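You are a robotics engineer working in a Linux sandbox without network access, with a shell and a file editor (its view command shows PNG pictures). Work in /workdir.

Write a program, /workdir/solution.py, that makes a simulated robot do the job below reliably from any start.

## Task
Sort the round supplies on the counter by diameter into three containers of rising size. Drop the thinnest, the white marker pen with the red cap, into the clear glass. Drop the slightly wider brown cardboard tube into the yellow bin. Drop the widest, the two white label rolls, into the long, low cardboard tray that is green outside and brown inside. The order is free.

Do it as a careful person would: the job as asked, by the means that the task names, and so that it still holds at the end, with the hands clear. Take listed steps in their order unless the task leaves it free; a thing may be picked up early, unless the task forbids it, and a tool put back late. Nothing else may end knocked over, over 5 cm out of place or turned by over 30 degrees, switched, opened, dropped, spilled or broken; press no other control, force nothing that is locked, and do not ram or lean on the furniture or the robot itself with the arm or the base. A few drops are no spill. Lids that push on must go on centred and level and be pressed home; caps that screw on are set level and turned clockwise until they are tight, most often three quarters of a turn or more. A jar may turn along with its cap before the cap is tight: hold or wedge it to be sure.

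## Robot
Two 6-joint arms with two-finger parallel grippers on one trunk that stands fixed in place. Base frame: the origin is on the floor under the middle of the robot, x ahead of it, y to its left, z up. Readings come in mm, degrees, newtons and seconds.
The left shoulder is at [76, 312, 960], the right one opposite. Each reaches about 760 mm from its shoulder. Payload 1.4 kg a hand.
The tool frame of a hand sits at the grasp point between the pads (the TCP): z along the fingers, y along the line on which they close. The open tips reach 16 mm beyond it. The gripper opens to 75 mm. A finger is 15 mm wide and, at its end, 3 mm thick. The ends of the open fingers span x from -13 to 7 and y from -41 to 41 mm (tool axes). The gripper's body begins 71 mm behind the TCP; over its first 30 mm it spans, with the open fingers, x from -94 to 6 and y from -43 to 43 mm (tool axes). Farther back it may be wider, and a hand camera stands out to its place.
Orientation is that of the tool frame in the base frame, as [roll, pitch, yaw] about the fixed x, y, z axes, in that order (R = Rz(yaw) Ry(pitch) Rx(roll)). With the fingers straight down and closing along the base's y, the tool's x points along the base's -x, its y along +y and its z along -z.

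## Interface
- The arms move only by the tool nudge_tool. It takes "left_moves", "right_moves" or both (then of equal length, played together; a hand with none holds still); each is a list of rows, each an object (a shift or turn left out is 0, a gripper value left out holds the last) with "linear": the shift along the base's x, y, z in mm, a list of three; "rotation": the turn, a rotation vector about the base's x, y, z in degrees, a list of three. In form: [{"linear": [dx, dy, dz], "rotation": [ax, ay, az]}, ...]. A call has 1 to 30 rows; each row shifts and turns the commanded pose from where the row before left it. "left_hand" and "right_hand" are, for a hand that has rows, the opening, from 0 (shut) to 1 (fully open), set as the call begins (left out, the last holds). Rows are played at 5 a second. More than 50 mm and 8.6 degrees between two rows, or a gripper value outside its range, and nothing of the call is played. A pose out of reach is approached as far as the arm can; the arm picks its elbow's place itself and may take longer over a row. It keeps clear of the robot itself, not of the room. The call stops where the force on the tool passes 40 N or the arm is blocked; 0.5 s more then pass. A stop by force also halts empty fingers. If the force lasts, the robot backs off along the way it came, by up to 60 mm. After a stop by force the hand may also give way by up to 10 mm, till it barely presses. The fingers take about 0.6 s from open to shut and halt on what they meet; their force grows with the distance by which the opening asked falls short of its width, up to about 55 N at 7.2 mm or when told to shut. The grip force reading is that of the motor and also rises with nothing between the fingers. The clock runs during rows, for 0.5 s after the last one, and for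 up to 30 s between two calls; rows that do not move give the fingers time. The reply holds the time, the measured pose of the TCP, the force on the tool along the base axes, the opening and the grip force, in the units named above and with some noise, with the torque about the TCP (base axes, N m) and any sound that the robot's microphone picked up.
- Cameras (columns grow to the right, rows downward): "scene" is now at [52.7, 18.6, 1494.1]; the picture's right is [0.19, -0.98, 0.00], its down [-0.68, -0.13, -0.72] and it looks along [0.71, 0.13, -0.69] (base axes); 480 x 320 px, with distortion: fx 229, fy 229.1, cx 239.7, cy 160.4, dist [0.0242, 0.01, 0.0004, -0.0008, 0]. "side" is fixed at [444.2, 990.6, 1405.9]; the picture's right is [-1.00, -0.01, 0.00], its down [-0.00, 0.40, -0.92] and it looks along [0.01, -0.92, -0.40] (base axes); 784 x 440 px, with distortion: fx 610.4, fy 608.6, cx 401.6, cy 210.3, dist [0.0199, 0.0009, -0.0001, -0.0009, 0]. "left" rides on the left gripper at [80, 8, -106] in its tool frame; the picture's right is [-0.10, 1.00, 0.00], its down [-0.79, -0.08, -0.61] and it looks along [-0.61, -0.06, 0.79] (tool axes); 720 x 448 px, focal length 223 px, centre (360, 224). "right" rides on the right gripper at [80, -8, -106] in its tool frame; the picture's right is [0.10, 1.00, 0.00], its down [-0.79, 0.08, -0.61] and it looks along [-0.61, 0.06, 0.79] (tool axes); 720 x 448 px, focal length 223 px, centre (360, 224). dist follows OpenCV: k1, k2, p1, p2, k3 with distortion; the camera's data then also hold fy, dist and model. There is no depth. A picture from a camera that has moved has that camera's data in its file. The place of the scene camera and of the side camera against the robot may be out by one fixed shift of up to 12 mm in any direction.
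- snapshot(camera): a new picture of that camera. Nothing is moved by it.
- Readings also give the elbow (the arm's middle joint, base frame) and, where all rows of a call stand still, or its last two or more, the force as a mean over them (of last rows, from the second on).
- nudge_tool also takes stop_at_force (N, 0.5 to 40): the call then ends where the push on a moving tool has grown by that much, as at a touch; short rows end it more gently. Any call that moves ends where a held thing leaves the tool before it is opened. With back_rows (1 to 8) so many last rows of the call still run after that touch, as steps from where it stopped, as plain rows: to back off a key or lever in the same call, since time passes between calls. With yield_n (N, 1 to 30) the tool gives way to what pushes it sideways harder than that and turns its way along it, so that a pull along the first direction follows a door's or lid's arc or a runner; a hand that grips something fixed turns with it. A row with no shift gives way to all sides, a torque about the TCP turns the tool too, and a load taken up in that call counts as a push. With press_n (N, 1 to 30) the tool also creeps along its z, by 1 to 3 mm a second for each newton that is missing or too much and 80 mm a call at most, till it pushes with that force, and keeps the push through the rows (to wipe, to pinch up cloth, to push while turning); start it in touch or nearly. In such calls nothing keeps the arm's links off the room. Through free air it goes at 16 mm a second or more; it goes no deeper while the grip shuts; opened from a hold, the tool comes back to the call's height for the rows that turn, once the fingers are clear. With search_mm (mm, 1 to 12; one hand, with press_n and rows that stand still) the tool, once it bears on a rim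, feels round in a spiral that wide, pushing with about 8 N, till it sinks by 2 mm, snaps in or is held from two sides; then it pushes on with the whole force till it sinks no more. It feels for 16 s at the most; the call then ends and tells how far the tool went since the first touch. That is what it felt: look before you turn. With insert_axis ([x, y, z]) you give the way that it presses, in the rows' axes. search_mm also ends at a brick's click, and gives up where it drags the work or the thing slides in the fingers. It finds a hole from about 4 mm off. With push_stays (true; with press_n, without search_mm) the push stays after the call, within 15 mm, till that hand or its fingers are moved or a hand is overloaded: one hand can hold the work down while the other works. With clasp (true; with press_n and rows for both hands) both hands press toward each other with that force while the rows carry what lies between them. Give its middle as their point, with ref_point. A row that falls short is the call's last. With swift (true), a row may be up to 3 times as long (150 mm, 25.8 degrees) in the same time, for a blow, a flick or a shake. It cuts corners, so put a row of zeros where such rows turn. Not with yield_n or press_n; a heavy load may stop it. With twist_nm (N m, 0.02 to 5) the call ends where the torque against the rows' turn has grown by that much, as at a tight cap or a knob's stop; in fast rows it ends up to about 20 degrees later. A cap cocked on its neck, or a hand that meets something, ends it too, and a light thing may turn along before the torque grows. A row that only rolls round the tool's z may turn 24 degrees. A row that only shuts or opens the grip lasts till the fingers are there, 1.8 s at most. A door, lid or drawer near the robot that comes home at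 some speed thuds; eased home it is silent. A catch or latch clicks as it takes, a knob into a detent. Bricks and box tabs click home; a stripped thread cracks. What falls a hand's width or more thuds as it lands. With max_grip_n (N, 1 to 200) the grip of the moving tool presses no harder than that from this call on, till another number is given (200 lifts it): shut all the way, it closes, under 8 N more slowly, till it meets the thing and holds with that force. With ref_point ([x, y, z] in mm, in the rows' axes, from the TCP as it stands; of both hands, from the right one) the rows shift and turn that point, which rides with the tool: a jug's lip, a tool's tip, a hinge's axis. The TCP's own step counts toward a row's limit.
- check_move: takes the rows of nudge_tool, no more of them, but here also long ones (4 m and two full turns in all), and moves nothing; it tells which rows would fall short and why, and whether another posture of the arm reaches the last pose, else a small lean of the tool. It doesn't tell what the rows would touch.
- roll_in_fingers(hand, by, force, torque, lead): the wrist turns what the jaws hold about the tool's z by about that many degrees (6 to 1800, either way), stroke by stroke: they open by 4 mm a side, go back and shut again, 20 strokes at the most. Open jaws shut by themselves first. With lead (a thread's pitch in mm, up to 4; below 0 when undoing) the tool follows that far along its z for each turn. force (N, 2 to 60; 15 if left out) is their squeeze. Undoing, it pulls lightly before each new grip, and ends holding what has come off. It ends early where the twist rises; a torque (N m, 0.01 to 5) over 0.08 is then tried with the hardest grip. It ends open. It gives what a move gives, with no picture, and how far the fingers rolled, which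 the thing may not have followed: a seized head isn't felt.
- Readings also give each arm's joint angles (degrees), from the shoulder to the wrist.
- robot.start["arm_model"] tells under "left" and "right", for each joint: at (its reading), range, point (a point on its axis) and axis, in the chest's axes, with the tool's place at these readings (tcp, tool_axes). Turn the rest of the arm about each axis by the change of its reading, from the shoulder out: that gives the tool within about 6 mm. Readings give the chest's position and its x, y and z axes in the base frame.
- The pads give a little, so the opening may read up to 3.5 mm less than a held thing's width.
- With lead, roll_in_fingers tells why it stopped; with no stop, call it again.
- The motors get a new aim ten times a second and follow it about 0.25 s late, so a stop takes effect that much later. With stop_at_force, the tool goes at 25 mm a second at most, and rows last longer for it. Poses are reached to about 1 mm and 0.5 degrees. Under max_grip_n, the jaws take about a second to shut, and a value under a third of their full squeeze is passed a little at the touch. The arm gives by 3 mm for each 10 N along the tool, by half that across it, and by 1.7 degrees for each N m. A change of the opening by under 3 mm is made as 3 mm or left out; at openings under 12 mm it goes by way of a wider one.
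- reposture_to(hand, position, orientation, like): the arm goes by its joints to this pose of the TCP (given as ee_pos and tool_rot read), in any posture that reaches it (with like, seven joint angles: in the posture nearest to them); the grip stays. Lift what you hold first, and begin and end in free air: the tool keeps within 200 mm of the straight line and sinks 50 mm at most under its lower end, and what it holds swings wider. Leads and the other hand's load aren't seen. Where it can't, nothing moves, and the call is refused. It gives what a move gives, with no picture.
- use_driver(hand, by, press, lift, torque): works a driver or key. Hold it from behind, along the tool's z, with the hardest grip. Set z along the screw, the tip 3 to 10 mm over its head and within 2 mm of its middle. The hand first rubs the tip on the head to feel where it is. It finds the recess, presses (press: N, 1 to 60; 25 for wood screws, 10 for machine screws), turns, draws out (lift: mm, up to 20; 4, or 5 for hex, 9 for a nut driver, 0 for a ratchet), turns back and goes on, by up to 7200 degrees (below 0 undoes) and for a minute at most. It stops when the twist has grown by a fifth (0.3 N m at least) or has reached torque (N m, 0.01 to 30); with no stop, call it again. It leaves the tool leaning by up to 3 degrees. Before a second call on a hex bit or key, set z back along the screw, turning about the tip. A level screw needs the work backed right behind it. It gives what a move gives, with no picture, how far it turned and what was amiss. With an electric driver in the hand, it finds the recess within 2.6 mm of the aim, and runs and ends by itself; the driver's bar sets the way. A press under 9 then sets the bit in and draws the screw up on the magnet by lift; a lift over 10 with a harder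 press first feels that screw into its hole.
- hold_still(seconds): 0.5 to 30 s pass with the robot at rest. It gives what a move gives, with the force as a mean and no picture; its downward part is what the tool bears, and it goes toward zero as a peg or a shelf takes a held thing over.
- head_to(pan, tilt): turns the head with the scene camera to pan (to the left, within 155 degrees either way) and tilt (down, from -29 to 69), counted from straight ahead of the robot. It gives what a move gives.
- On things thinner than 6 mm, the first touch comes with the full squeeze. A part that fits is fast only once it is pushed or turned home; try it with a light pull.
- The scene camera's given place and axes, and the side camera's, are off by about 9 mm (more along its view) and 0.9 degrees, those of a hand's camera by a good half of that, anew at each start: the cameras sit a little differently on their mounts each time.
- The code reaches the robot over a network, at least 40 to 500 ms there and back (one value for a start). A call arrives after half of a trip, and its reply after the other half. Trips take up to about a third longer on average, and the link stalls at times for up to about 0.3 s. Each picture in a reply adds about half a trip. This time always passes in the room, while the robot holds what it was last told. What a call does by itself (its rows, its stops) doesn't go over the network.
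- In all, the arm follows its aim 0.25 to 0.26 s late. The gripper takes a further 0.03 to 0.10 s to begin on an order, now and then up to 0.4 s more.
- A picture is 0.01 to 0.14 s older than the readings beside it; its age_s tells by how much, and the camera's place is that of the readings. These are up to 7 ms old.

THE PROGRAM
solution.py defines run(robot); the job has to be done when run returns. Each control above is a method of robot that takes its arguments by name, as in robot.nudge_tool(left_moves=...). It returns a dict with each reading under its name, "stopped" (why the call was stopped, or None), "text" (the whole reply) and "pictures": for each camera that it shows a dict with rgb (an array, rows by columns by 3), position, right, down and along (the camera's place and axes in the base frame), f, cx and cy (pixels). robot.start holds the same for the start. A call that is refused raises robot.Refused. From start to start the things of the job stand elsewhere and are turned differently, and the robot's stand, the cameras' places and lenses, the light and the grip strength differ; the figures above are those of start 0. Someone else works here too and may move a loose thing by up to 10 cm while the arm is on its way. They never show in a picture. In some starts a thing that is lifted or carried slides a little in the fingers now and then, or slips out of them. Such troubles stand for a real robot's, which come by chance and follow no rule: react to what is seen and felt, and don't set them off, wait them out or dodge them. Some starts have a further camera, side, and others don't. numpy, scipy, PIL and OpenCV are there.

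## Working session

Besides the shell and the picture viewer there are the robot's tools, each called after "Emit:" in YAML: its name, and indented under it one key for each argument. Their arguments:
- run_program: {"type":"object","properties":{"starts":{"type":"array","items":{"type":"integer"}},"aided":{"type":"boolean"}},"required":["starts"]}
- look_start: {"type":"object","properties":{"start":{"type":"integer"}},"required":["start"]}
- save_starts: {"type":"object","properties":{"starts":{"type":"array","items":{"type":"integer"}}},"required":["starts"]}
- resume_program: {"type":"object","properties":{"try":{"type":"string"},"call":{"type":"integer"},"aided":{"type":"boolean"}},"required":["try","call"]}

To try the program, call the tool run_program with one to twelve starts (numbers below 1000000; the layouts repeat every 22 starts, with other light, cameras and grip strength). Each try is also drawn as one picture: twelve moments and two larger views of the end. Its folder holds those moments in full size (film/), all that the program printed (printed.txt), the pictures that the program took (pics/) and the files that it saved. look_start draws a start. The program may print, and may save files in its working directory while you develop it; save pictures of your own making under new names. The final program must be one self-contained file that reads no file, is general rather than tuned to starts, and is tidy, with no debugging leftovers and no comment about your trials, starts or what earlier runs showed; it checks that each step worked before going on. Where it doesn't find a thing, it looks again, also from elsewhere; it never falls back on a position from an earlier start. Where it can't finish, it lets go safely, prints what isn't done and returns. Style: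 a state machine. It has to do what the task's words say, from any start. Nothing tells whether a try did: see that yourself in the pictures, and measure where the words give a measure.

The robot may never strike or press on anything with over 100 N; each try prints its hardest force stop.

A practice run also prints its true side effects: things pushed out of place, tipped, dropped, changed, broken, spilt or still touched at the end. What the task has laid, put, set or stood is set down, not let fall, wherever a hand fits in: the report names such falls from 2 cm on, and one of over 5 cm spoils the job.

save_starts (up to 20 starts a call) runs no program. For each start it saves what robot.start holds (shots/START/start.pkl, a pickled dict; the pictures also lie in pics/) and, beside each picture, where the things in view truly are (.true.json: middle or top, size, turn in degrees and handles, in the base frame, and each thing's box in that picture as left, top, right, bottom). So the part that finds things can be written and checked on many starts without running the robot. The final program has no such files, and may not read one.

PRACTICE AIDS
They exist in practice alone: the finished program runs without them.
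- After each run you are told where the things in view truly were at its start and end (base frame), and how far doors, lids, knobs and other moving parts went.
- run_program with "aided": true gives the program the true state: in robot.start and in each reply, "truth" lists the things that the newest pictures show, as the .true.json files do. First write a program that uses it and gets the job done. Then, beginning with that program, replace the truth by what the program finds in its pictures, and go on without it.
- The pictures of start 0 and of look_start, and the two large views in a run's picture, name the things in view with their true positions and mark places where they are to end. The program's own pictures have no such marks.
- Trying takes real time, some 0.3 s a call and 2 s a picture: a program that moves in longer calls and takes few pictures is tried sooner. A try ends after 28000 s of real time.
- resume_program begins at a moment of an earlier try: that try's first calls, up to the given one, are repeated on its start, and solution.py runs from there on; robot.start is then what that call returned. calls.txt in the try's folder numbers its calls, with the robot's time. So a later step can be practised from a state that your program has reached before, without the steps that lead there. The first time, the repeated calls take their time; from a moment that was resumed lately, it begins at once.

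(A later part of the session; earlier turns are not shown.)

Emit:
run_program:
  starts: [1000,1002,1004,1005,1006,1008,1010,1013,1018,1019]

```text
start 1000: the program ran to its end; ended at 269 s after 132 calls; force stops 0; side effects: none; picture: runs/025_start1000/film.png
truly, at the start (base frame, mm): marker pen middle [547.0, 300.0, 869.0], turned 9.0 degrees; water glass middle [540.0, 184.0, 906.0], turned -36.0 degrees; spent label core middle [472.0, 61.0, 887.0], turned -117.0 degrees; returns bin middle [646.0, 2.0, 902.0], turned -1.0 degrees; label roll middle [454.0, -333.0, 887.0], turned -60.0 degrees; lip balm tray top [610.0, -280.0, 862.0], turned -90.0 degrees; label roll middle [456.0, -178.0, 887.0], turned -149.0 degrees; lip balm tray middle [610.0, -280.0, 890.0], turned -90.0 degrees; price checker switch middle [706.0, 338.0, 899.0], turned to 12.0 degrees (shut -12.0, open 12.0); lemon swirl lid middle [750.0, 540.0, 883.0], turned -90.0 degrees; mint swirl lid middle [750.0, 465.0, 883.0], turned -90.0 degrees; mint lip balm tester middle [750.0, 465.0, 866.0], turned -90.0 degrees; mint lip balm middle [750.0, 655.0, 877.0], turned -85.0 degrees; void key middle [706.0, 260.0, 898.0], slid to -0.0 (shut 0.0, open 3.0); left counter cupboard door middle [479.0, 349.0, 491.0], turned to 0.0 degrees (shut 0.0, open 108.0)
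truly, at the end (base frame, mm): marker pen middle [620.0, 208.0, 938.0], turned 47.0 degrees; water glass middle [601.0, 194.0, 906.0], turned -37.0 degrees; spent label core middle [650.0, -21.0, 890.0], turned -162.0 degrees; returns bin middle [646.0, 2.0, 902.0], turned -1.0 degrees; label roll middle [610.0, -352.0, 890.0], turned -52.0 degrees; lip balm tray top [610.0, -280.0, 862.0], turned -90.0 degrees; label roll middle [615.0, -212.0, 890.0], turned -175.0 degrees; lip balm tray middle [610.0, -280.0, 890.0], turned -90.0 degrees; cash box key middle [722.0, -480.0, 946.0], turned to 0.0 degrees (shut 0.0, open 90.0); price checker switch middle [706.0, 338.0, 899.0], turned to 12.0 degrees (shut -12.0, open 12.0); void key middle [706.0, 260.0, 898.0], slid to -0.0 (shut 0.0, open 3.0); mint swirl lid middle [750.0, 465.0, 883.0], turned -90.0 degrees; mint lip balm tester middle [750.0, 465.0, 866.0], turned -90.0 degrees; cash box lid middle [787.0, -480.0, 950.0], turned to -0.0 degrees (shut 0.0, open 105.0); lemon swirl lid middle [750.0, 540.0, 883.0], turned -90.0 degrees; clear key middle [706.0, 200.0, 898.0], slid to -0.0 (shut 0.0, open 3.0)
truly, parts that move: price checker switch turns from -12 (shut) to 12 (open) degrees: 12 at the start, 12 to 12 on the way, 12 at the end; void key slides from 0 (shut) to 3 (open) mm: -0 at the start, -0 to -0 on the way, -0 at the end; left counter cupboard door turns from 0 (shut) to 108 (open) degrees: 0 at the start, 0 to 0 on the way, 0 at the end; clear key slides from 0 (shut) to 3 (open) mm: -0 at the start, -0 to -0 on the way, -0 at the end; cash box key turns from 0 (shut) to 90 (open) degrees: 0 at the start, 0 to 0 on the way, 0 at the end; print key slides from 0 (shut) to 3 (open) mm: -0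 at the start, -0 to -0 on the way, -0 at the end; cash box lid turns from 0 (shut) to 105 (open) degrees: -0 at the start, -0 to -0 on the way, -0 at the end; label printer lid turns from 0 (shut) to 110 (open) degrees: -0 at the start, -0 to -0 on the way, -0 at the end
Done: all supplies are in their containers.

start 1002: the program ran to its end; ended at 221 s after 118 calls; force stops 0; side effects: none; picture: runs/025_start1002/film.png
truly, at the start (base frame, mm): marker pen middle [609.0, 200.0, 869.0], turned -2.0 degrees; water glass middle [539.0, 116.0, 906.0], turned -110.0 degrees; spent label core middle [439.0, 31.0, 887.0], turned -20.0 degrees; returns bin middle [640.0, -60.0, 902.0], turned -90.0 degrees; label roll middle [469.0, -328.0, 887.0], turned -174.0 degrees; lip balm tray top [610.0, -330.0, 862.0], turned -90.0 degrees; label roll middle [481.0, -72.0, 887.0], turned -158.0 degrees; price checker switch middle [706.0, 288.0, 899.0], turned to 12.0 degrees (shut -12.0, open 12.0); lip balm tray middle [610.0, -330.0, 890.0], turned -90.0 degrees; void key middle [706.0, 210.0, 898.0], slid to -0.0 (shut 0.0, open 3.0); clear key middle [706.0, 150.0, 898.0], slid to -0.0 (shut 0.0, open 3.0); lemon swirl lid middle [750.0, 490.0, 883.0], turned -90.0 degrees; lemon lip balm tester middle [750.0, 490.0, 866.0], turned -90.0 degrees; left counter cupboard door middle [479.0, 299.0, 491.0], turned to 0.0 degrees (shut 0.0, open 108.0)
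truly, at the end (base frame, mm): marker pen middle [540.0, 119.0, 940.0], turned -101.0 degrees; water glass middle [539.0, 116.0, 906.0], turned -110.0 degrees; spent label core middle [620.0, -59.0, 890.0], turned -35.0 degrees; returns bin middle [640.0, -60.0, 902.0], turned -90.0 degrees; label roll middle [616.0, -400.0, 890.0], turned -174.0 degrees; lip balm tray top [610.0, -330.0, 862.0], turned -90.0 degrees; label roll middle [611.0, -261.0, 890.0], turned 171.0 degrees; lip balm tray middle [610.0, -330.0, 890.0], turned -90.0 degrees; cash box key middle [722.0, -530.0, 946.0], turned to 0.0 degrees (shut 0.0, open 90.0); price checker switch middle [706.0, 288.0, 899.0], turned to 12.0 degrees (shut -12.0, open 12.0); mint swirl lid middle [750.0, 415.0, 883.0], turned -90.0 degrees; lemon swirl lid middle [750.0, 490.0, 883.0], turned -90.0 degrees; mint lip balm tester middle [750.0, 415.0, 866.0], turned -90.0 degrees; void key middle [706.0, 210.0, 898.0], slid to -0.0 (shut 0.0, open 3.0); lemon lip balm tester middle [750.0, 490.0, 866.0], turned -90.0 degrees
truly, parts that move: price checker switch turns from -12 (shut) to 12 (open) degrees: 12 at the start, 12 to 12 on the way, 12 at the end; void key slides from 0 (shut) to 3 (open) mm: -0 at the start, -0 to -0 on the way, -0 at the end; clear key slides from 0 (shut) to 3 (open) mm: -0 at the start, -0 to -0 on the way, -0 at the end; left counter cupboard door turns from 0 (shut) to 108 (open) degrees: 0 at the start, 0 to 0 on the way, 0 at the end; print key slides from 0 (shut) to 3 (open) mm: -0 at the start, -0 to -0 on the way, -0 at the end; cash box key turns from 0 (shut) to 90 (open) degrees: 0 at the start, 0 to 0 on the way, 0 at the end; right counter cupboard door turns from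 0 (shut) to 108 (open) degrees: 0 at the start, 0 to 0 on the way, 0 at the end; label printer lid turns from 0 (shut) to 110 (open) degrees: -0 at the start, -0 to -0 on the way, -0 at the end
Done: all supplies are in their containers.

start 1004: the program ran to its end; ended at 262 s after 138 calls; force stops 0; side effects: none; picture: runs/025_start1004/film.png
truly, at the start (base frame, mm): marker pen middle [448.0, 253.0, 869.0], turned 82.0 degrees; water glass middle [597.0, 267.0, 906.0], turned 70.0 degrees; spent label core middle [456.0, 154.0, 887.0], turned -25.0 degrees; returns bin middle [640.0, 40.0, 902.0], turned -90.0 degrees; label roll middle [477.0, -183.0, 887.0], turned -177.0 degrees; lip balm tray top [610.0, -230.0, 862.0], turned -90.0 degrees; label roll middle [474.0, -10.0, 887.0], turned -167.0 degrees; lip balm tray middle [610.0, -230.0, 890.0], turned -90.0 degrees; void key middle [706.0, 310.0, 898.0], slid to -0.0 (shut 0.0, open 3.0); clear key middle [706.0, 250.0, 898.0], slid to -0.0 (shut 0.0, open 3.0); price checker switch middle [706.0, 388.0, 899.0], turned to 12.0 degrees (shut -12.0, open 12.0); cash box key middle [722.0, -430.0, 946.0], turned to 0.0 degrees (shut 0.0, open 90.0); top supply chest drawer middle [744.0, -320.0, 744.0], slid to 0.0 (shut 0.0, open 615.0); cash box middle [790.0, -430.0, 897.0], turned -90.0 degrees; mint swirl lid middle [750.0, 515.0, 883.0], turned -90.0 degrees; mint lip balm tester middle [750.0, 515.0, 866.0], turned -90.0 degrees
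truly, at the end (base frame, mm): marker pen middle [587.0, 268.0, 940.0], turned -25.0 degrees; water glass middle [597.0, 267.0, 906.0], turned 70.0 degrees; spent label core middle [621.0, 33.0, 890.0], turned -15.0 degrees; returns bin middle [640.0, 40.0, 902.0], turned -90.0 degrees; label roll middle [610.0, -298.0, 890.0], turned 175.0 degrees; lip balm tray top [610.0, -230.0, 862.0], turned -90.0 degrees; label roll middle [615.0, -160.0, 890.0], turned 166.0 degrees; lip balm tray middle [610.0, -230.0, 890.0], turned -90.0 degrees; price checker switch middle [706.0, 388.0, 899.0], turned to 12.0 degrees (shut -12.0, open 12.0); cash box key middle [722.0, -430.0, 946.0], turned to 0.0 degrees (shut 0.0, open 90.0); void key middle [706.0, 310.0, 898.0], slid to -0.0 (shut 0.0, open 3.0); clear key middle [706.0, 250.0, 898.0], slid to -0.0 (shut 0.0, open 3.0); mint swirl lid middle [750.0, 515.0, 883.0], turned -90.0 degrees; mint lip balm tester middle [750.0, 515.0, 866.0], turned -90.0 degrees; cash box lid middle [787.0, -430.0, 950.0], turned to -0.0 degrees (shut 0.0, open 105.0)
truly, parts that move: void key slides from 0 (shut) to 3 (open) mm: -0 at the start, -0 to -0 on the way, -0 at the end; clear key slides from 0 (shut) to 3 (open) mm: -0 at the start, -0 to -0 on the way, -0 at the end; price checker switch turns from -12 (shut) to 12 (open) degrees: 12 at the start, 12 to 12 on the way, 12 at the end; cash box key turns from 0 (shut) to 90 (open) degrees: 0 at the start, 0 to 0 on the way, 0 at the end; top supply chest drawer slides from 0 (shut) to 615 (open) mm: 0 at the start, 0 to 0 on the way, 0 at the end; cash box lid turns from 0 (shut) to 105 (open) degrees: -0 at the start, -0 to -0 on the way, -0 at the end; print key slides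 from 0 (shut) to 3 (open) mm: -0 at the start, -0 to -0 on the way, -0 at the end; right counter cupboard door turns from 0 (shut) to 108 (open) degrees: 0 at the start, 0 to 0 on the way, 0 at the end
Done: all supplies are in their containers.

start 1005: the program ran to its end; ended at 245 s after 122 calls; force stops 0; side effects: none; picture: runs/025_start1005/film.png
truly, at the start (base frame, mm): marker pen middle [428.0, 412.0, 869.0], turned 81.0 degrees; water glass middle [580.0, 239.0, 906.0], turned -159.0 degrees; spent label core middle [450.0, 50.0, 887.0], turned -27.0 degrees; returns bin middle [590.0, 40.0, 902.0], turned -90.0 degrees; label roll middle [424.0, -186.0, 887.0], turned 52.0 degrees; lip balm tray top [560.0, -230.0, 862.0], turned -90.0 degrees; label roll middle [415.0, -45.0, 887.0], turned 117.0 degrees; lip balm tray middle [560.0, -230.0, 890.0], turned -90.0 degrees; cash box key middle [672.0, -430.0, 946.0], turned to 0.0 degrees (shut 0.0, open 90.0); top supply chest drawer middle [694.0, -320.0, 744.0], slid to 0.0 (shut 0.0, open 615.0); cash box middle [740.0, -430.0, 897.0], turned -90.0 degrees; cash box lid middle [737.0, -430.0, 950.0], turned to -0.0 degrees (shut 0.0, open 105.0); stock card middle [770.0, -230.0, 860.0], turned -90.0 degrees; price checker switch middle [656.0, 388.0, 899.0], turned to 12.0 degrees (shut -12.0, open 12.0); mint swirl lid middle [700.0, 515.0, 883.0], turned -90.0 degrees; lemon swirl lid middle [700.0, 590.0, 883.0], turned -90.0 degrees
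truly, at the end (base frame, mm): marker pen middle [572.0, 238.0, 940.0], turned 28.0 degrees; water glass middle [580.0, 239.0, 906.0], turned -159.0 degrees; spent label core middle [568.0, 36.0, 890.0], turned -34.0 degrees; returns bin middle [590.0, 40.0, 902.0], turned -90.0 degrees; label roll middle [561.0, -297.0, 890.0], turned 42.0 degrees; lip balm tray top [560.0, -230.0, 862.0], turned -90.0 degrees; label roll middle [562.0, -158.0, 890.0], turned 90.0 degrees; cash box key middle [672.0, -430.0, 946.0], turned to 0.0 degrees (shut 0.0, open 90.0); lip balm tray middle [560.0, -230.0, 890.0], turned -90.0 degrees; price checker switch middle [656.0, 388.0, 899.0], turned to 12.0 degrees (shut -12.0, open 12.0); void key middle [656.0, 310.0, 898.0], slid to -0.0 (shut 0.0, open 3.0); clear key middle [656.0, 250.0, 898.0], slid to -0.0 (shut 0.0, open 3.0); cash box lid middle [737.0, -430.0, 950.0], turned to -0.0 degrees (shut 0.0, open 105.0); mint swirl lid middle [700.0, 515.0, 883.0], turned -90.0 degrees; mint lip balm tester middle [700.0, 515.0, 866.0], turned -90.0 degrees; cash box middle [740.0, -430.0, 897.0], turned -90.0 degrees
truly, parts that move: cash box key turns from 0 (shut) to 90 (open) degrees: 0 at the start, 0 to 0 on the way, 0 at the end; top supply chest drawer slides from 0 (shut) to 615 (open) mm: 0 at the start, 0 to 0 on the way, 0 at the end; cash box lid turns from 0 (shut) to 105 (open) degrees: -0 at the start, -0 to -0 on the way, -0 at the end; price checker switch turns from -12 (shut) to 12 (open) degrees: 12 at the start, 12 to 12 on the way, 12 at the end; clear key slides from 0 (shut) to 3 (open) mm: -0 at the start, -0 to -0 on the way, -0 at the end; void key slides from 0 (shut) to 3 (open) mm: -0 at the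 start, -0 to -0 on the way, -0 at the end; print key slides from 0 (shut) to 3 (open) mm: -0 at the start, -0 to -0 on the way, -0 at the end; label printer lid turns from 0 (shut) to 110 (open) degrees: -0 at the start, -0 to -0 on the way, -0 at the end
Done: all supplies are in their containers.

start 1006: the program ran to its end; ended at 244 s after 118 calls; force stops 0; side effects: none; picture: runs/025_start1006/film.png
truly, at the start (base frame, mm): marker pen middle [490.0, 161.0, 869.0], turned 98.0 degrees; water glass middle [587.0, 154.0, 906.0], turned -110.0 degrees; spent label core middle [448.0, -42.0, 887.0], turned -164.0 degrees; returns bin middle [590.0, -10.0, 902.0], turned -90.0 degrees; label roll middle [423.0, -285.0, 887.0], turned -115.0 degrees; lip balm tray top [560.0, -280.0, 862.0], turned -90.0 degrees; label roll middle [430.0, -110.0, 887.0], turned -90.0 degrees; lip balm tray middle [560.0, -280.0, 890.0], turned -90.0 degrees; price checker switch middle [656.0, 338.0, 899.0], turned to 12.0 degrees (shut -12.0, open 12.0); void key middle [656.0, 260.0, 898.0], slid to -0.0 (shut 0.0, open 3.0); clear key middle [656.0, 200.0, 898.0], slid to -0.0 (shut 0.0, open 3.0); mint swirl lid middle [700.0, 465.0, 883.0], turned -90.0 degrees; lemon swirl lid middle [700.0, 540.0, 883.0], turned -90.0 degrees; lemon lip balm tester middle [700.0, 540.0, 866.0], turned -90.0 degrees; left counter cupboard door middle [429.0, 349.0, 491.0], turned to 0.0 degrees (shut 0.0, open 108.0); cash box key middle [672.0, -480.0, 946.0], turned to 0.0 degrees (shut 0.0, open 90.0)
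truly, at the end (base frame, mm): marker pen middle [589.0, 156.0, 940.0], turned 61.0 degrees; water glass middle [587.0, 154.0, 906.0], turned -110.0 degrees; spent label core middle [567.0, -11.0, 890.0], turned -152.0 degrees; returns bin middle [590.0, -10.0, 902.0], turned -90.0 degrees; label roll middle [561.0, -345.0, 890.0], turned -115.0 degrees; lip balm tray top [560.0, -280.0, 862.0], turned -90.0 degrees; label roll middle [563.0, -211.0, 890.0], turned -117.0 degrees; lip balm tray middle [560.0, -280.0, 890.0], turned -90.0 degrees; cash box key middle [672.0, -480.0, 946.0], turned to 0.0 degrees (shut 0.0, open 90.0); price checker switch middle [656.0, 338.0, 899.0], turned to 12.0 degrees (shut -12.0, open 12.0); void key middle [656.0, 260.0, 898.0], slid to -0.0 (shut 0.0, open 3.0); mint swirl lid middle [700.0, 465.0, 883.0], turned -90.0 degrees; mint lip balm tester middle [700.0, 465.0, 866.0], turned -90.0 degrees; cash box lid middle [737.0, -480.0, 950.0], turned to -0.0 degrees (shut 0.0, open 105.0); lemon swirl lid middle [700.0, 540.0, 883.0], turned -90.0 degrees; lemon lip balm tester middle [700.0, 540.0, 866.0], turned -90.0 degrees
truly, parts that move: price checker switch turns from -12 (shut) to 12 (open) degrees: 12 at the start, 12 to 12 on the way, 12 at the end; void key slides from 0 (shut) to 3 (open) mm: -0 at the start, -0 to -0 on the way, -0 at the end; clear key slides from 0 (shut) to 3 (open) mm: -0 at the start, -0 to -0 on the way, -0 at the end; left counter cupboard door turns from 0 (shut) to 108 (open) degrees: 0 at the start, 0 to 0 on the way, 0 at the end; cash box key turns from 0 (shut) to 90 (open) degrees: 0 at the start, 0 to 0 on the way, 0 at the end; print key slides from 0 (shut) to 3 (open) mm: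 -0 at the start, -0 to -0 on the way, -0 at the end; cash box lid turns from 0 (shut) to 105 (open) degrees: -0 at the start, -0 to -0 on the way, -0 at the end; label printer lid turns from 0 (shut) to 110 (open) degrees: -0 at the start, -0 to -0 on the way, -0 at the end
Done: all supplies are in their containers.

start 1008: the program ran to its end; ended at 258 s after 135 calls; force stops 0; side effects: none; picture: runs/025_start1008/film.png
truly, at the start (base frame, mm): marker pen middle [458.0, 372.0, 869.0], turned 167.0 degrees; water glass middle [563.0, 276.0, 906.0], turned -28.0 degrees; spent label core middle [414.0, 25.0, 887.0], turned -92.0 degrees; returns bin middle [579.0, 2.0, 902.0], turned -89.0 degrees; label roll middle [412.0, -257.0, 887.0], turned 60.0 degrees; lip balm tray top [560.0, -280.0, 862.0], turned -90.0 degrees; label roll middle [418.0, -63.0, 887.0], turned 169.0 degrees; lip balm tray middle [560.0, -280.0, 890.0], turned -90.0 degrees; mint lip balm middle [700.0, 655.0, 877.0], turned -85.0 degrees; lemon swirl lid middle [700.0, 540.0, 883.0], turned -90.0 degrees; lemon lip balm tester middle [700.0, 540.0, 866.0], turned -90.0 degrees; mint swirl lid middle [700.0, 465.0, 883.0], turned -90.0 degrees; mint lip balm tester middle [700.0, 465.0, 866.0], turned -90.0 degrees; price checker switch middle [656.0, 338.0, 899.0], turned to 12.0 degrees (shut -12.0, open 12.0); cash box key middle [672.0, -480.0, 946.0], turned to 0.0 degrees (shut 0.0, open 90.0); top supply chest drawer middle [694.0, -370.0, 744.0], slid to 0.0 (shut 0.0, open 615.0)
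truly, at the end (base frame, mm): marker pen middle [583.0, 277.0, 936.0], turned 177.0 degrees; water glass middle [563.0, 276.0, 906.0], turned -28.0 degrees; spent label core middle [558.0, -3.0, 890.0], turned -70.0 degrees; returns bin middle [579.0, 2.0, 902.0], turned -89.0 degrees; label roll middle [560.0, -346.0, 890.0], turned 53.0 degrees; lip balm tray top [560.0, -280.0, 862.0], turned -90.0 degrees; label roll middle [564.0, -210.0, 890.0], turned 137.0 degrees; lip balm tray middle [560.0, -280.0, 890.0], turned -90.0 degrees; cash box key middle [672.0, -480.0, 946.0], turned to 0.0 degrees (shut 0.0, open 90.0); price checker switch middle [656.0, 338.0, 899.0], turned to 12.0 degrees (shut -12.0, open 12.0); void key middle [656.0, 260.0, 898.0], slid to -0.0 (shut 0.0, open 3.0); mint swirl lid middle [700.0, 465.0, 883.0], turned -90.0 degrees; mint lip balm tester middle [700.0, 465.0, 866.0], turned -90.0 degrees; cash box lid middle [737.0, -480.0, 950.0], turned to -0.0 degrees (shut 0.0, open 105.0); lemon swirl lid middle [700.0, 540.0, 883.0], turned -90.0 degrees; clear key middle [656.0, 200.0, 898.0], slid to -0.0 (shut 0.0, open 3.0)
truly, parts that move: price checker switch turns from -12 (shut) to 12 (open) degrees: 12 at the start, 12 to 12 on the way, 12 at the end; cash box key turns from 0 (shut) to 90 (open) degrees: 0 at the start, 0 to 0 on the way, 0 at the end; top supply chest drawer slides from 0 (shut) to 615 (open) mm: 0 at the start, 0 to 0 on the way, 0 at the end; clear key slides from 0 (shut) to 3 (open) mm: -0 at the start, -0 to -0 on the way, -0 at the end; void key slides from 0 (shut) to 3 (open) mm: -0 at the start, -0 to -0 on the way, -0 at the end; print key slides from 0 (shut) to 3 (open) mm: -0 at the start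, -0 to -0 on the way, -0 at the end; cash box lid turns from 0 (shut) to 105 (open) degrees: -0 at the start, -0 to -0 on the way, -0 at the end; right counter cupboard door turns from 0 (shut) to 108 (open) degrees: 0 at the start, 0 to 0 on the way, 0 at the end
Done: all supplies are in their containers.

start 1010: the program ran to its end; ended at 243 s after 136 calls; force stops 0; side effects: none; picture: runs/025_start1010/film.png
truly, at the start (base frame, mm): marker pen middle [620.0, 344.0, 869.0], turned 150.0 degrees; water glass middle [652.0, 214.0, 906.0], turned -114.0 degrees; spent label core middle [484.0, 160.0, 887.0], turned 13.0 degrees; returns bin middle [690.0, 40.0, 902.0], turned -90.0 degrees; label roll middle [532.0, -208.0, 887.0], turned -80.0 degrees; lip balm tray top [660.0, -230.0, 862.0], turned -90.0 degrees; label roll middle [508.0, -33.0, 887.0], turned -178.0 degrees; lip balm tray middle [660.0, -230.0, 890.0], turned -90.0 degrees; void key middle [756.0, 310.0, 898.0], slid to -0.0 (shut 0.0, open 3.0); clear key middle [756.0, 250.0, 898.0], slid to -0.0 (shut 0.0, open 3.0); price checker switch middle [756.0, 388.0, 899.0], turned to 12.0 degrees (shut -12.0, open 12.0); top supply chest drawer middle [794.0, -320.0, 744.0], slid to 0.0 (shut 0.0, open 615.0); left counter cupboard door middle [529.0, 399.0, 491.0], turned to 0.0 degrees (shut 0.0, open 108.0)
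truly, at the end (base frame, mm): marker pen middle [629.0, 226.0, 939.0], turned 165.0 degrees; water glass middle [652.0, 214.0, 906.0], turned -114.0 degrees; spent label core middle [656.0, 41.0, 890.0], turned 24.0 degrees; returns bin middle [690.0, 40.0, 902.0], turned -90.0 degrees; label roll middle [665.0, -305.0, 890.0], turned -85.0 degrees; lip balm tray top [660.0, -230.0, 862.0], turned -90.0 degrees; label roll middle [663.0, -160.0, 890.0], turned 158.0 degrees; lip balm tray middle [660.0, -230.0, 890.0], turned -90.0 degrees; cash box key middle [772.0, -430.0, 946.0], turned to 0.0 degrees (shut 0.0, open 90.0); price checker switch middle [756.0, 388.0, 899.0], turned to 12.0 degrees (shut -12.0, open 12.0); void key middle [756.0, 310.0, 898.0], slid to -0.0 (shut 0.0, open 3.0)
truly, parts that move: void key slides from 0 (shut) to 3 (open) mm: -0 at the start, -0 to -0 on the way, -0 at the end; clear key slides from 0 (shut) to 3 (open) mm: -0 at the start, -0 to -0 on the way, -0 at the end; price checker switch turns from -12 (shut) to 12 (open) degrees: 12 at the start, 12 to 12 on the way, 12 at the end; top supply chest drawer slides from 0 (shut) to 615 (open) mm: 0 at the start, 0 to 0 on the way, 0 at the end; left counter cupboard door turns from 0 (shut) to 108 (open) degrees: 0 at the start, 0 to 0 on the way, 0 at the end; cash box key turns from 0 (shut) to 90 (open) degrees: 0 at the start, 0 to 0 on the way, 0 at the end; print key slides from 0 (shut) to 3 (open) mm: -0 at the start, -0 to -0 on the way, -0 at the end; cash box lid turns from 0 (shut) to 105 (open) degrees: -0 at the start, -0 to -0 on the way, -0 at the end
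Done: all supplies are in their containers.

start 1013: the program ran to its end; ended at 254 s after 116 calls; force stops 0; side effects: none; picture: runs/025_start1013/film.png
truly, at the start (base frame, mm): marker pen middle [507.0, 261.0, 869.0], turned 88.0 degrees; water glass middle [652.0, 257.0, 906.0], turned 25.0 degrees; spent label core middle [491.0, 99.0, 887.0], turned 132.0 degrees; returns bin middle [690.0, -10.0, 902.0], turned -90.0 degrees; label roll middle [527.0, -257.0, 887.0], turned -22.0 degrees; lip balm tray top [660.0, -280.0, 862.0], turned -90.0 degrees; label roll middle [508.0, -86.0, 887.0], turned -54.0 degrees; lip balm tray middle [660.0, -280.0, 890.0], turned -90.0 degrees; cash box key middle [772.0, -480.0, 946.0], turned to 0.0 degrees (shut 0.0, open 90.0); top supply chest drawer middle [794.0, -370.0, 744.0], slid to 0.0 (shut 0.0, open 615.0)
truly, at the end (base frame, mm): marker pen middle [650.0, 254.0, 940.0], turned -30.0 degrees; water glass middle [652.0, 257.0, 906.0], turned 25.0 degrees; spent label core middle [665.0, -40.0, 890.0], turned 84.0 degrees; returns bin middle [690.0, -10.0, 902.0], turned -90.0 degrees; label roll middle [664.0, -346.0, 890.0], turned -25.0 degrees; lip balm tray top [660.0, -280.0, 862.0], turned -90.0 degrees; label roll middle [662.0, -211.0, 890.0], turned -78.0 degrees; lip balm tray middle [660.0, -280.0, 890.0], turned -90.0 degrees; cash box key middle [772.0, -480.0, 946.0], turned to 0.0 degrees (shut 0.0, open 90.0); price checker switch middle [756.0, 338.0, 899.0], turned to 12.0 degrees (shut -12.0, open 12.0)
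truly, parts that move: cash box key turns from 0 (shut) to 90 (open) degrees: 0 at the start, 0 to 0 on the way, 0 at the end; top supply chest drawer slides from 0 (shut) to 615 (open) mm: 0 at the start, 0 to 0 on the way, 0 at the end; clear key slides from 0 (shut) to 3 (open) mm: -0 at the start, -0 to -0 on the way, -0 at the end; void key slides from 0 (shut) to 3 (open) mm: -0 at the start, -0 to -0 on the way, -0 at the end; price checker switch turns from -12 (shut) to 12 (open) degrees: 12 at the start, 12 to 12 on the way, 12 at the end; print key slides from 0 (shut) to 3 (open) mm: -0 at the start, -0 to -0 on the way, -0 at the end; right counter cupboard door turns from 0 (shut) to 108 (open) degrees: 0 at the start, 0 to 0 on the way, 0 at the end; label printer lid turns from 0 (shut) to 110 (open) degrees: -0 at the start, -0 to -0 on the way, -0 at the end
Done: all supplies are in their containers.

start 1018: the program ran to its end; ended at 234 s after 113 calls; force stops 0; side effects: none; picture: runs/025_start1018/film.png
truly, at the start (base frame, mm): marker pen middle [474.0, 215.0, 869.0], turned -68.0 degrees; water glass middle [580.0, 205.0, 906.0], turned -175.0 degrees; spent label core middle [499.0, -15.0, 887.0], turned -94.0 degrees; returns bin middle [619.0, -1.0, 902.0], turned 177.0 degrees; label roll middle [445.0, -245.0, 887.0], turned 84.0 degrees; lip balm tray top [610.0, -280.0, 862.0], turned -90.0 degrees; label roll middle [461.0, -115.0, 887.0], turned 43.0 degrees; price checker switch middle [706.0, 338.0, 899.0], turned to 12.0 degrees (shut -12.0, open 12.0); void key middle [706.0, 260.0, 898.0], slid to -0.0 (shut 0.0, open 3.0); lip balm tray middle [610.0, -280.0, 890.0], turned -90.0 degrees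; clear key middle [706.0, 200.0, 898.0], slid to -0.0 (shut 0.0, open 3.0); mint swirl lid middle [750.0, 465.0, 883.0], turned -90.0 degrees; mint lip balm tester middle [750.0, 465.0, 866.0], turned -90.0 degrees; left counter cupboard door middle [479.0, 349.0, 491.0], turned to 0.0 degrees (shut 0.0, open 108.0); lemon swirl lid middle [750.0, 540.0, 883.0], turned -90.0 degrees; lemon lip balm tester middle [750.0, 540.0, 866.0], turned -90.0 degrees
truly, at the end (base frame, mm): marker pen middle [575.0, 207.0, 940.0], turned 86.0 degrees; water glass middle [580.0, 205.0, 906.0], turned -175.0 degrees; spent label core middle [620.0, 0.0, 890.0], turned -103.0 degrees; returns bin middle [619.0, -1.0, 902.0], turned 177.0 degrees; label roll middle [614.0, -211.0, 890.0], turned 77.0 degrees; lip balm tray top [610.0, -280.0, 862.0], turned -90.0 degrees; label roll middle [614.0, -349.0, 890.0], turned 21.0 degrees; lip balm tray middle [610.0, -280.0, 890.0], turned -90.0 degrees; cash box key middle [722.0, -480.0, 946.0], turned to 0.0 degrees (shut 0.0, open 90.0); price checker switch middle [706.0, 338.0, 899.0], turned to 12.0 degrees (shut -12.0, open 12.0); void key middle [706.0, 260.0, 898.0], slid to -0.0 (shut 0.0, open 3.0); mint swirl lid middle [750.0, 465.0, 883.0], turned -90.0 degrees; mint lip balm tester middle [750.0, 465.0, 866.0], turned -90.0 degrees; cash box lid middle [787.0, -480.0, 950.0], turned to -0.0 degrees (shut 0.0, open 105.0); lemon swirl lid middle [750.0, 540.0, 883.0], turned -90.0 degrees; clear key middle [706.0, 200.0, 898.0], slid to -0.0 (shut 0.0, open 3.0)
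truly, parts that move: price checker switch turns from -12 (shut) to 12 (open) degrees: 12 at the start, 12 to 12 on the way, 12 at the end; void key slides from 0 (shut) to 3 (open) mm: -0 at the start, -0 to -0 on the way, -0 at the end; clear key slides from 0 (shut) to 3 (open) mm: -0 at the start, -0 to -0 on the way, -0 at the end; left counter cupboard door turns from 0 (shut) to 108 (open) degrees: 0 at the start, 0 to 0 on the way, 0 at the end; cash box key turns from 0 (shut) to 90 (open) degrees: 0 at the start, 0 to 0 on the way, 0 at the end; print key slides from 0 (shut) to 3 (open) mm: -0 at the start, -0 to -0 on the way, -0 at the end; cash box lid turns from 0 (shut) to 105 (open) degrees: -0 at the start, -0 to -0 on the way, -0 at the end; label printer lid turns from 0 (shut) to 110 (open) degrees: -0 at the start, -0 to -0 on the way, -0 at the end
Done: all supplies are in their containers.

start 1019: the program ran to its end; ended at 446 s after 203 calls; force stops 0; side effects: none; picture: runs/025_start1019/film.png
truly, at the start (base frame, mm): marker pen middle [405.0, 196.0, 869.0], turned 129.0 degrees; water glass middle [592.0, 205.0, 906.0], turned -172.0 degrees; spent label core middle [491.0, 105.0, 887.0], turned 147.0 degrees; returns bin middle [590.0, -60.0, 902.0], turned -90.0 degrees; label roll middle [418.0, -257.0, 887.0], turned -107.0 degrees; lip balm tray top [560.0, -330.0, 862.0], turned -90.0 degrees; label roll middle [420.0, -73.0, 887.0], turned 114.0 degrees; lip balm tray middle [560.0, -330.0, 890.0], turned -90.0 degrees; price checker switch middle [656.0, 288.0, 899.0], turned to 12.0 degrees (shut -12.0, open 12.0); void key middle [656.0, 210.0, 898.0], slid to -0.0 (shut 0.0, open 3.0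); clear key middle [656.0, 150.0, 898.0], slid to -0.0 (shut 0.0, open 3.0); mint swirl lid middle [700.0, 415.0, 883.0], turned -90.0 degrees; lemon swirl lid middle [700.0, 490.0, 883.0], turned -90.0 degrees; lemon lip balm tester middle [700.0, 490.0, 866.0], turned -90.0 degrees; left counter cupboard door middle [429.0, 299.0, 491.0], turned to 0.0 degrees (shut 0.0, open 108.0); mint lip balm middle [700.0, 605.0, 877.0], turned -85.0 degrees
truly, at the end (base frame, mm): marker pen middle [593.0, 188.0, 940.0], turned 55.0 degrees; water glass middle [593.0, 191.0, 906.0], turned -176.0 degrees; spent label core middle [566.0, -17.0, 890.0], turned -168.0 degrees; returns bin middle [589.0, -30.0, 902.0], turned -89.0 degrees; label roll middle [559.0, -403.0, 890.0], turned -119.0 degrees; lip balm tray top [560.0, -330.0, 862.0], turned -90.0 degrees; label roll middle [562.0, -263.0, 890.0], turned 77.0 degrees; lip balm tray middle [560.0, -330.0, 890.0], turned -90.0 degrees; cash box key middle [672.0, -530.0, 946.0], turned to 0.0 degrees (shut 0.0, open 90.0); price checker switch middle [656.0, 288.0, 899.0], turned to 12.0 degrees (shut -12.0, open 12.0); mint swirl lid middle [700.0, 415.0, 883.0], turned -90.0 degrees; lemon swirl lid middle [700.0, 490.0, 883.0], turned -90.0 degrees; mint lip balm tester middle [700.0, 415.0, 866.0], turned -90.0 degrees; lemon lip balm tester middle [700.0, 490.0, 866.0], turned -90.0 degrees; void key middle [656.0, 210.0, 898.0], slid to -0.0 (shut 0.0, open 3.0); cash box lid middle [737.0, -530.0, 950.0], turned to -0.0 degrees (shut 0.0, open 105.0)
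truly, parts that move: price checker switch turns from -12 (shut) to 12 (open) degrees: 12 at the start, 12 to 12 on the way, 12 at the end; void key slides from 0 (shut) to 3 (open) mm: -0 at the start, -0 to -0 on the way, -0 at the end; clear key slides from 0 (shut) to 3 (open) mm: -0 at the start, -0 to -0 on the way, -0 at the end; left counter cupboard door turns from 0 (shut) to 108 (open) degrees: 0 at the start, 0 to 0 on the way, 0 at the end; cash box key turns from 0 (shut) to 90 (open) degrees: 0 at the start, 0 to 0 on the way, 0 at the end; print key slides from 0 (shut) to 3 (open) mm: -0 at the start, -0 to -0 on the way, -0 at the end; label printer lid turns from 0 (shut) to 110 (open) degrees: -0 at the start, -0 to -0 on the way, -0 at the end; cash box lid turns from 0 (shut) to 105 (open) degrees: -0 at the start, -0 to -0 on the way, -0 at the end
Done: all supplies are in their containers.
```

View /workdir/runs/025_start1019/film.png

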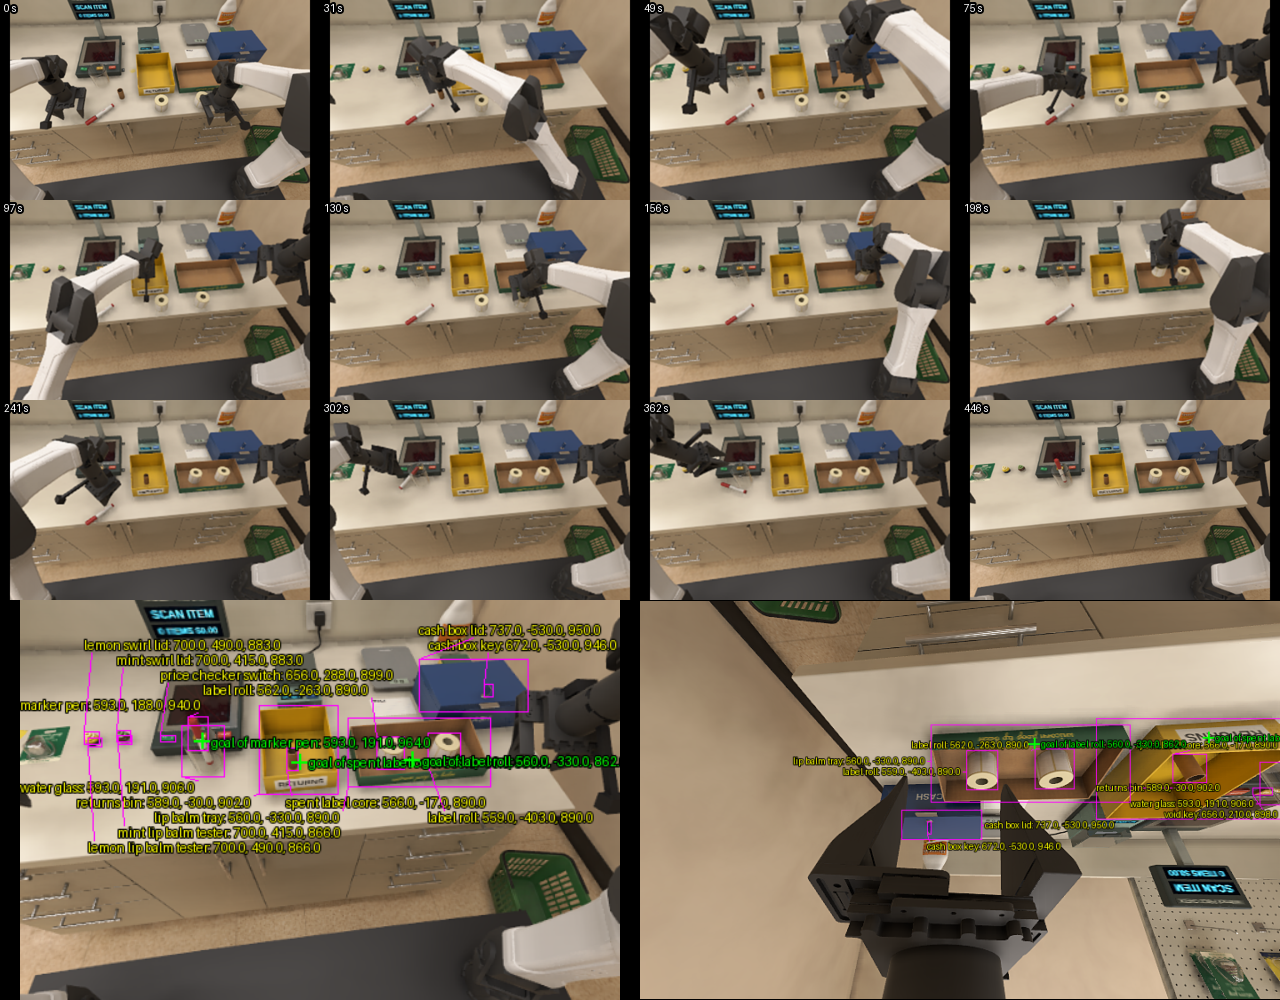

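```bash
cd /workdir; awk '{printf "%s:%d%s ", $1, $2, ($4=="snapshot"?"S":($4=="hold_still"?"H":""))}' runs/025_start1019/calls.txt; echo; ls runs/025_start1019/pics | grep png | sed 's/.png//;s/_left/L/;s/_right/R/' | tr '\n' ' '
```

```text
1:2 2:5 3:5S 4:5S 5:8 6:8S 7:9S 8:13 9:13S 10:13S 11:16 12:16S 13:17S 14:25 15:28 16:30 17:31S 18:33 19:37 20:37S 21:37S 22:41 23:41S 24:42S 25:48 26:52 27:54 28:56 29:58 30:58S 31:61 32:63 33:65 34:69 35:71 36:75 37:77 38:78S 39:81 40:82S 41:84 42:87 43:89 44:91 45:91S 46:97 47:99 48:100 49:103 50:103S 51:105 52:109 53:109S 54:110S 55:113 56:113S 57:114S 58:120 59:123 60:123S 61:126 62:130 63:132 64:134 65:137 66:137S 67:140 68:140S 69:144 70:146 71:148 72:150 73:151S 74:156 75:157 76:160 77:160S 78:164 79:164S 80:165S 81:168 82:168S 83:168S 84:173 85:176 86:177 87:179 88:181 89:181S 90:186 91:188 92:190 93:193 94:193S 95:198 96:198S 97:200 98:201S 99:206 100:208 101:210 102:211S 103:215 104:215S 105:216S 106:219 107:219S 108:219S 109:227 110:230 111:233 112:236 113:237 114:238S 115:240 116:242 117:246 118:248 119:251 120:253 121:253S 122:257 123:258S 124:263 125:265 126:265S 127:271 128:272 129:275 130:275S 131:277 132:282 133:282S 134:283S 135:285 136:286S 137:286S 138:294 139:297 140:299 141:301 142:303 143:303S 144:305 145:308 146:309 147:310S 148:313 149:315 150:317 151:321 152:323 153:326 154:326S 155:327S 156:333 157:334S 158:342 159:346 160:348 161:349 162:350S 163:355 164:357 165:358 166:361 167:362S 168:364 169:370 170:370S 171:370S 172:373 173:373S 174:374S 175:381 176:384 177:386 178:388 179:388S 180:392 181:394 182:398 183:400 184:402 185:405 186:405S 187:411 188:411S 189:416 190:416S 191:422 192:424 193:425 194:428 195:428S 196:430 197:434 198:434S 199:435S 200:437 201:438S 202:438S 203:446 
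000L 000R 000_scene 000_side 003L 005R 007L 008R 011L 012R 014L 015R 021R 025L 026R 028L 029R 038L 049L 052L 058L 065L 069L 070R 072L 073R 077R 085R 087R 093R 098R 101L 102R 104L 105R 112R 118R 121R 123R 128R 130L 131R 133L 134R 141L 150L 152L 155L 160L 163L 164R 167L 168R 175L 179L 187L 188L 190L 196L 202L 205L 206R 208L 209R 215L 223L 225L 227L 233L 236L 237R 239L 240R 
```

```bash
cd /workdir && python - <<'E'
from PIL import Image,ImageDraw
fs=['150','152','155','160','163','167']
M=Image.new('RGB',(720*2,448*3))
for i,f in enumerate(fs):
    im=Image.open(f'runs/025_start1019/pics/{f}_left.png').convert('RGB'); ImageDraw.Draw(im).text((5,5),f,fill=(255,0,255))
    M.paste(im,(720*(i%2),448*(i//2)))
M.save('tmp19.png')
E
```

```text
(no output)
```

View /workdir/tmp19.png

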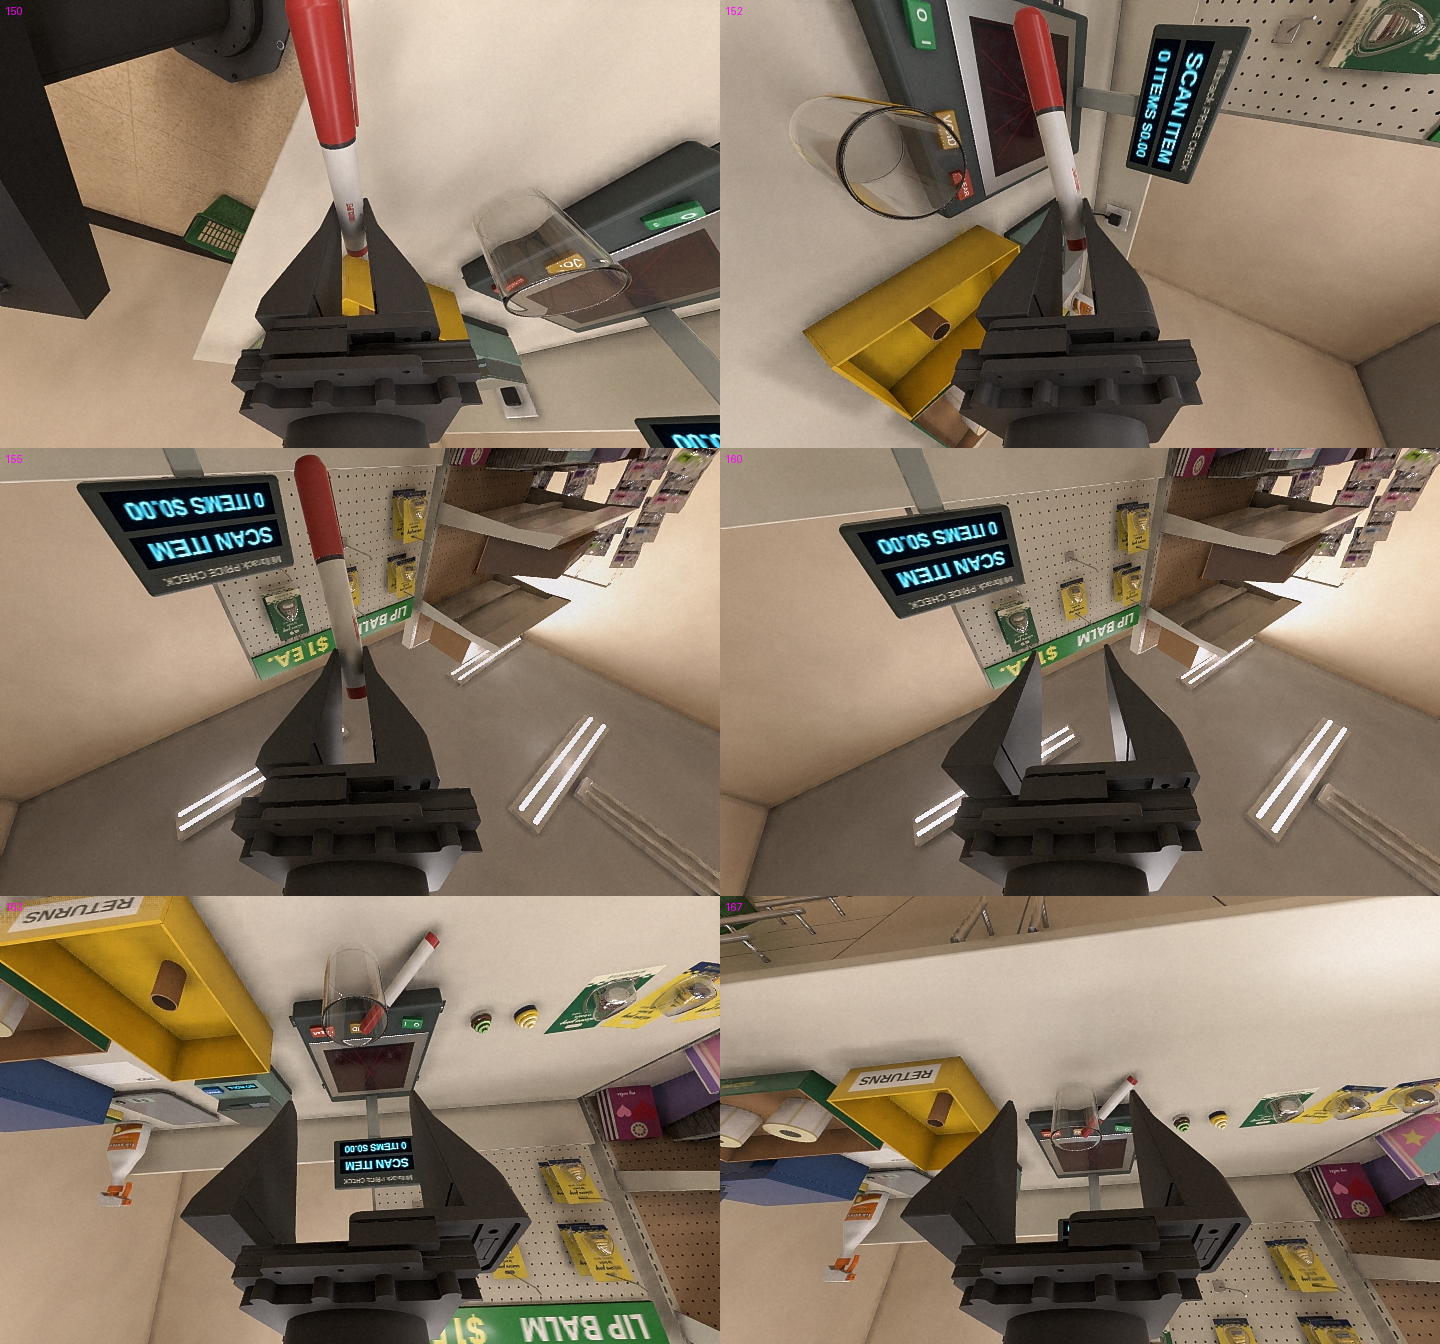

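```bash
cd /workdir
python - <<'E'
from PIL import Image,ImageDraw
fs=['175','179','187','188','190','196','202','205','215']
M=Image.new('RGB',(480*3,299*3))
for i,f in enumerate(fs):
    im=Image.open(f'runs/025_start1019/pics/{f}_left.png').convert('RGB').resize((480,299),Image.LANCZOS); ImageDraw.Draw(im).text((5,5),f,fill=(255,0,255))
    M.paste(im,(480*(i%3),299*(i//3)))
M.save('tmp19.png')
E
cat data.py | head -60
```

```text
"""calibrated views of logged runs (dev only)"""
from dev import *
import lib as L
from lib import *
class Fake:
    def __init__(s,start): s.start=start
def setread(B,h,rd,gap):
    B.readings=dict(B.readings); B.readings[h+'_ee_pos']=rd[0]; B.readings[h+'_tool_rot']=Rotation.from_matrix(rd[1]).as_euler('xyz',degrees=True); B.readings[h+'_finger_gap']=gap
def load_run(run,tags=None):
    s=int(run.split('start')[1]); LK=looks(run)
    S=pickle.load(open(f'shots/{s}/start.pkl','rb')); B=Body(Fake(S))
    out=[]
    for h in HANDS:
        mine=[l for l in LK if l['cam']==h]
        rds=[tuple(map(np.array,l['poses'][h])) for l in mine]
        cf=f'{run}/calib2_{h}.pkl'
        if not os.path.exists(cf):
            B.calibrate(h,[(S['pictures'][h],B.reading(h))]+[(loadpic(l['file']),q) for l,q in zip(mine[:2],rds)])
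            pickle.dump((B.mounts[h],B.tints[h],B.arms[h]),open(cf,'wb'))
        B.mounts[h],B.tints[h],B.arms[h]=pickle.load(open(cf,'rb'))
        for l,rd in zip(mine,rds):
            if tags and l['tag'] not in tags: continue
            setread(B,h,rd,l['gaps'][h]); v=B.develop(h,loadpic(l['file']),rd).without(*B.gripper(h))
            l['tool']=B.pose(h); l['tview']=v; l['view']=v.moved(*l['tool']); l['off']=np.degrees(B.arms[h].offset[3:]); l['mount']=B.mounts[h]; l['run']=run; l['arm']=B.arms[h]
            l['things']=things_from(l['truth'],L); out.append(l)
    return out
def draw(im,v,look,centre,axis,col=(255,0,255),k=1,o=(0,0)):
    F=look.frames(unit(v.origin-centre)[None],axis[None]); P,sh=look.outline((F[0]@(v.origin-centre))[None],1)
    P=P[0] if P.ndim==4 else P
    for (a,b),s in zip(v.project(centre+P@F[0]),sh[0]):
        if s and a.real>-500 and b.real>-500:
            m=(a+b)/2; cv2.circle(im,(int(((m.real+.5-o[0])*k-.5)*16),int(((m.imag+.5-o[1])*k-.5)*16)),12,col,-1,cv2.LINE_AA,4)
SHOTS=[s for s in range(40) if s%22 not in(3,13,21)]
def load2(run,states=None,ns=None,cams=HANDS):
    """snapshots of a dev-logged run as calibrated views"""
    D=pickle.load(open(run+'/log.pkl','rb')); log=D['log']; B=Body(Fake(log[0])); out=[]
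    for h in HANDS:
        B.mounts[h],B.tints[h],off=D['calib'][h]; B.arms[h].calibrate(off)
    fs=sorted((f[:-4] for f in glob.glob(run+'/pics/*.png') if not os.path.basename(f).startswith('000_')),key=lambda f:int(os.path.basename(f).split('_')[0]))
    for i in range(1,len(log)): log[i]={**{k:v for k,v in log[i-1].items() if k.startswith(('left_','right_','time'))},**log[i]}
    for e,f in zip([e for e in log if e['call']=='snapshot'],fs):
        h=e['kw']['camera']
        if (states and e['state'] not in states) or (ns and e['n'] not in ns) or h not in cams: continue
        B.readings=e; assert f.endswith(h); p=dict(e['pics'][h]); p['rgb']=cv2.imread(f+'.png')[...,::-1].copy()
        v=B.develop(h,p,B.reading(h)).without(*B.gripper(h)); tool=B.pose(h)
        out.append(dict(n=e['n'],cam=h,state=e['state'],file=f,tview=v,view=v.moved(*tool),tool=tool,gap=B.gap(h),truth=e.get('truth'),arm=B.arms[h],time=e['time'],
            known=[Thing(*t) for t in e.get('things',[])],load=e.get('load') and Thing(*e['load']),things=things_from(e.get('truth') or [],L)))
    return out
def show(ls,name,cols=3,scale=0.7,extra=None):
    from mont import mont
    ims=[]
    for l in ls:
        v=l['view']; im=v.rgb[...,::-1].copy()
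        for t in l['known']: draw(im,v,LOOKS[t.kind],t.centre,t.axis)
        if l['load']: t=l['load'].moved(*l['tool']); draw(im,v,LOOKS[t.kind],t.centre,t.axis,(255,255,0))
        for t in l.get('extra',[]): draw(im,v,LOOKS[t.kind],t.centre,t.axis,(0,200,0))
        im=cv2.resize(im[::-1,::-1],None,fx=scale,fy=scale,interpolation=cv2.INTER_AREA); cv2.putText(im,'%d %s'%(l['n'],l['state']),(5,18),0,0.55,(0,0,255),2); ims.append(im)
    cv2.imwrite(name,mont(ims,cols))
```

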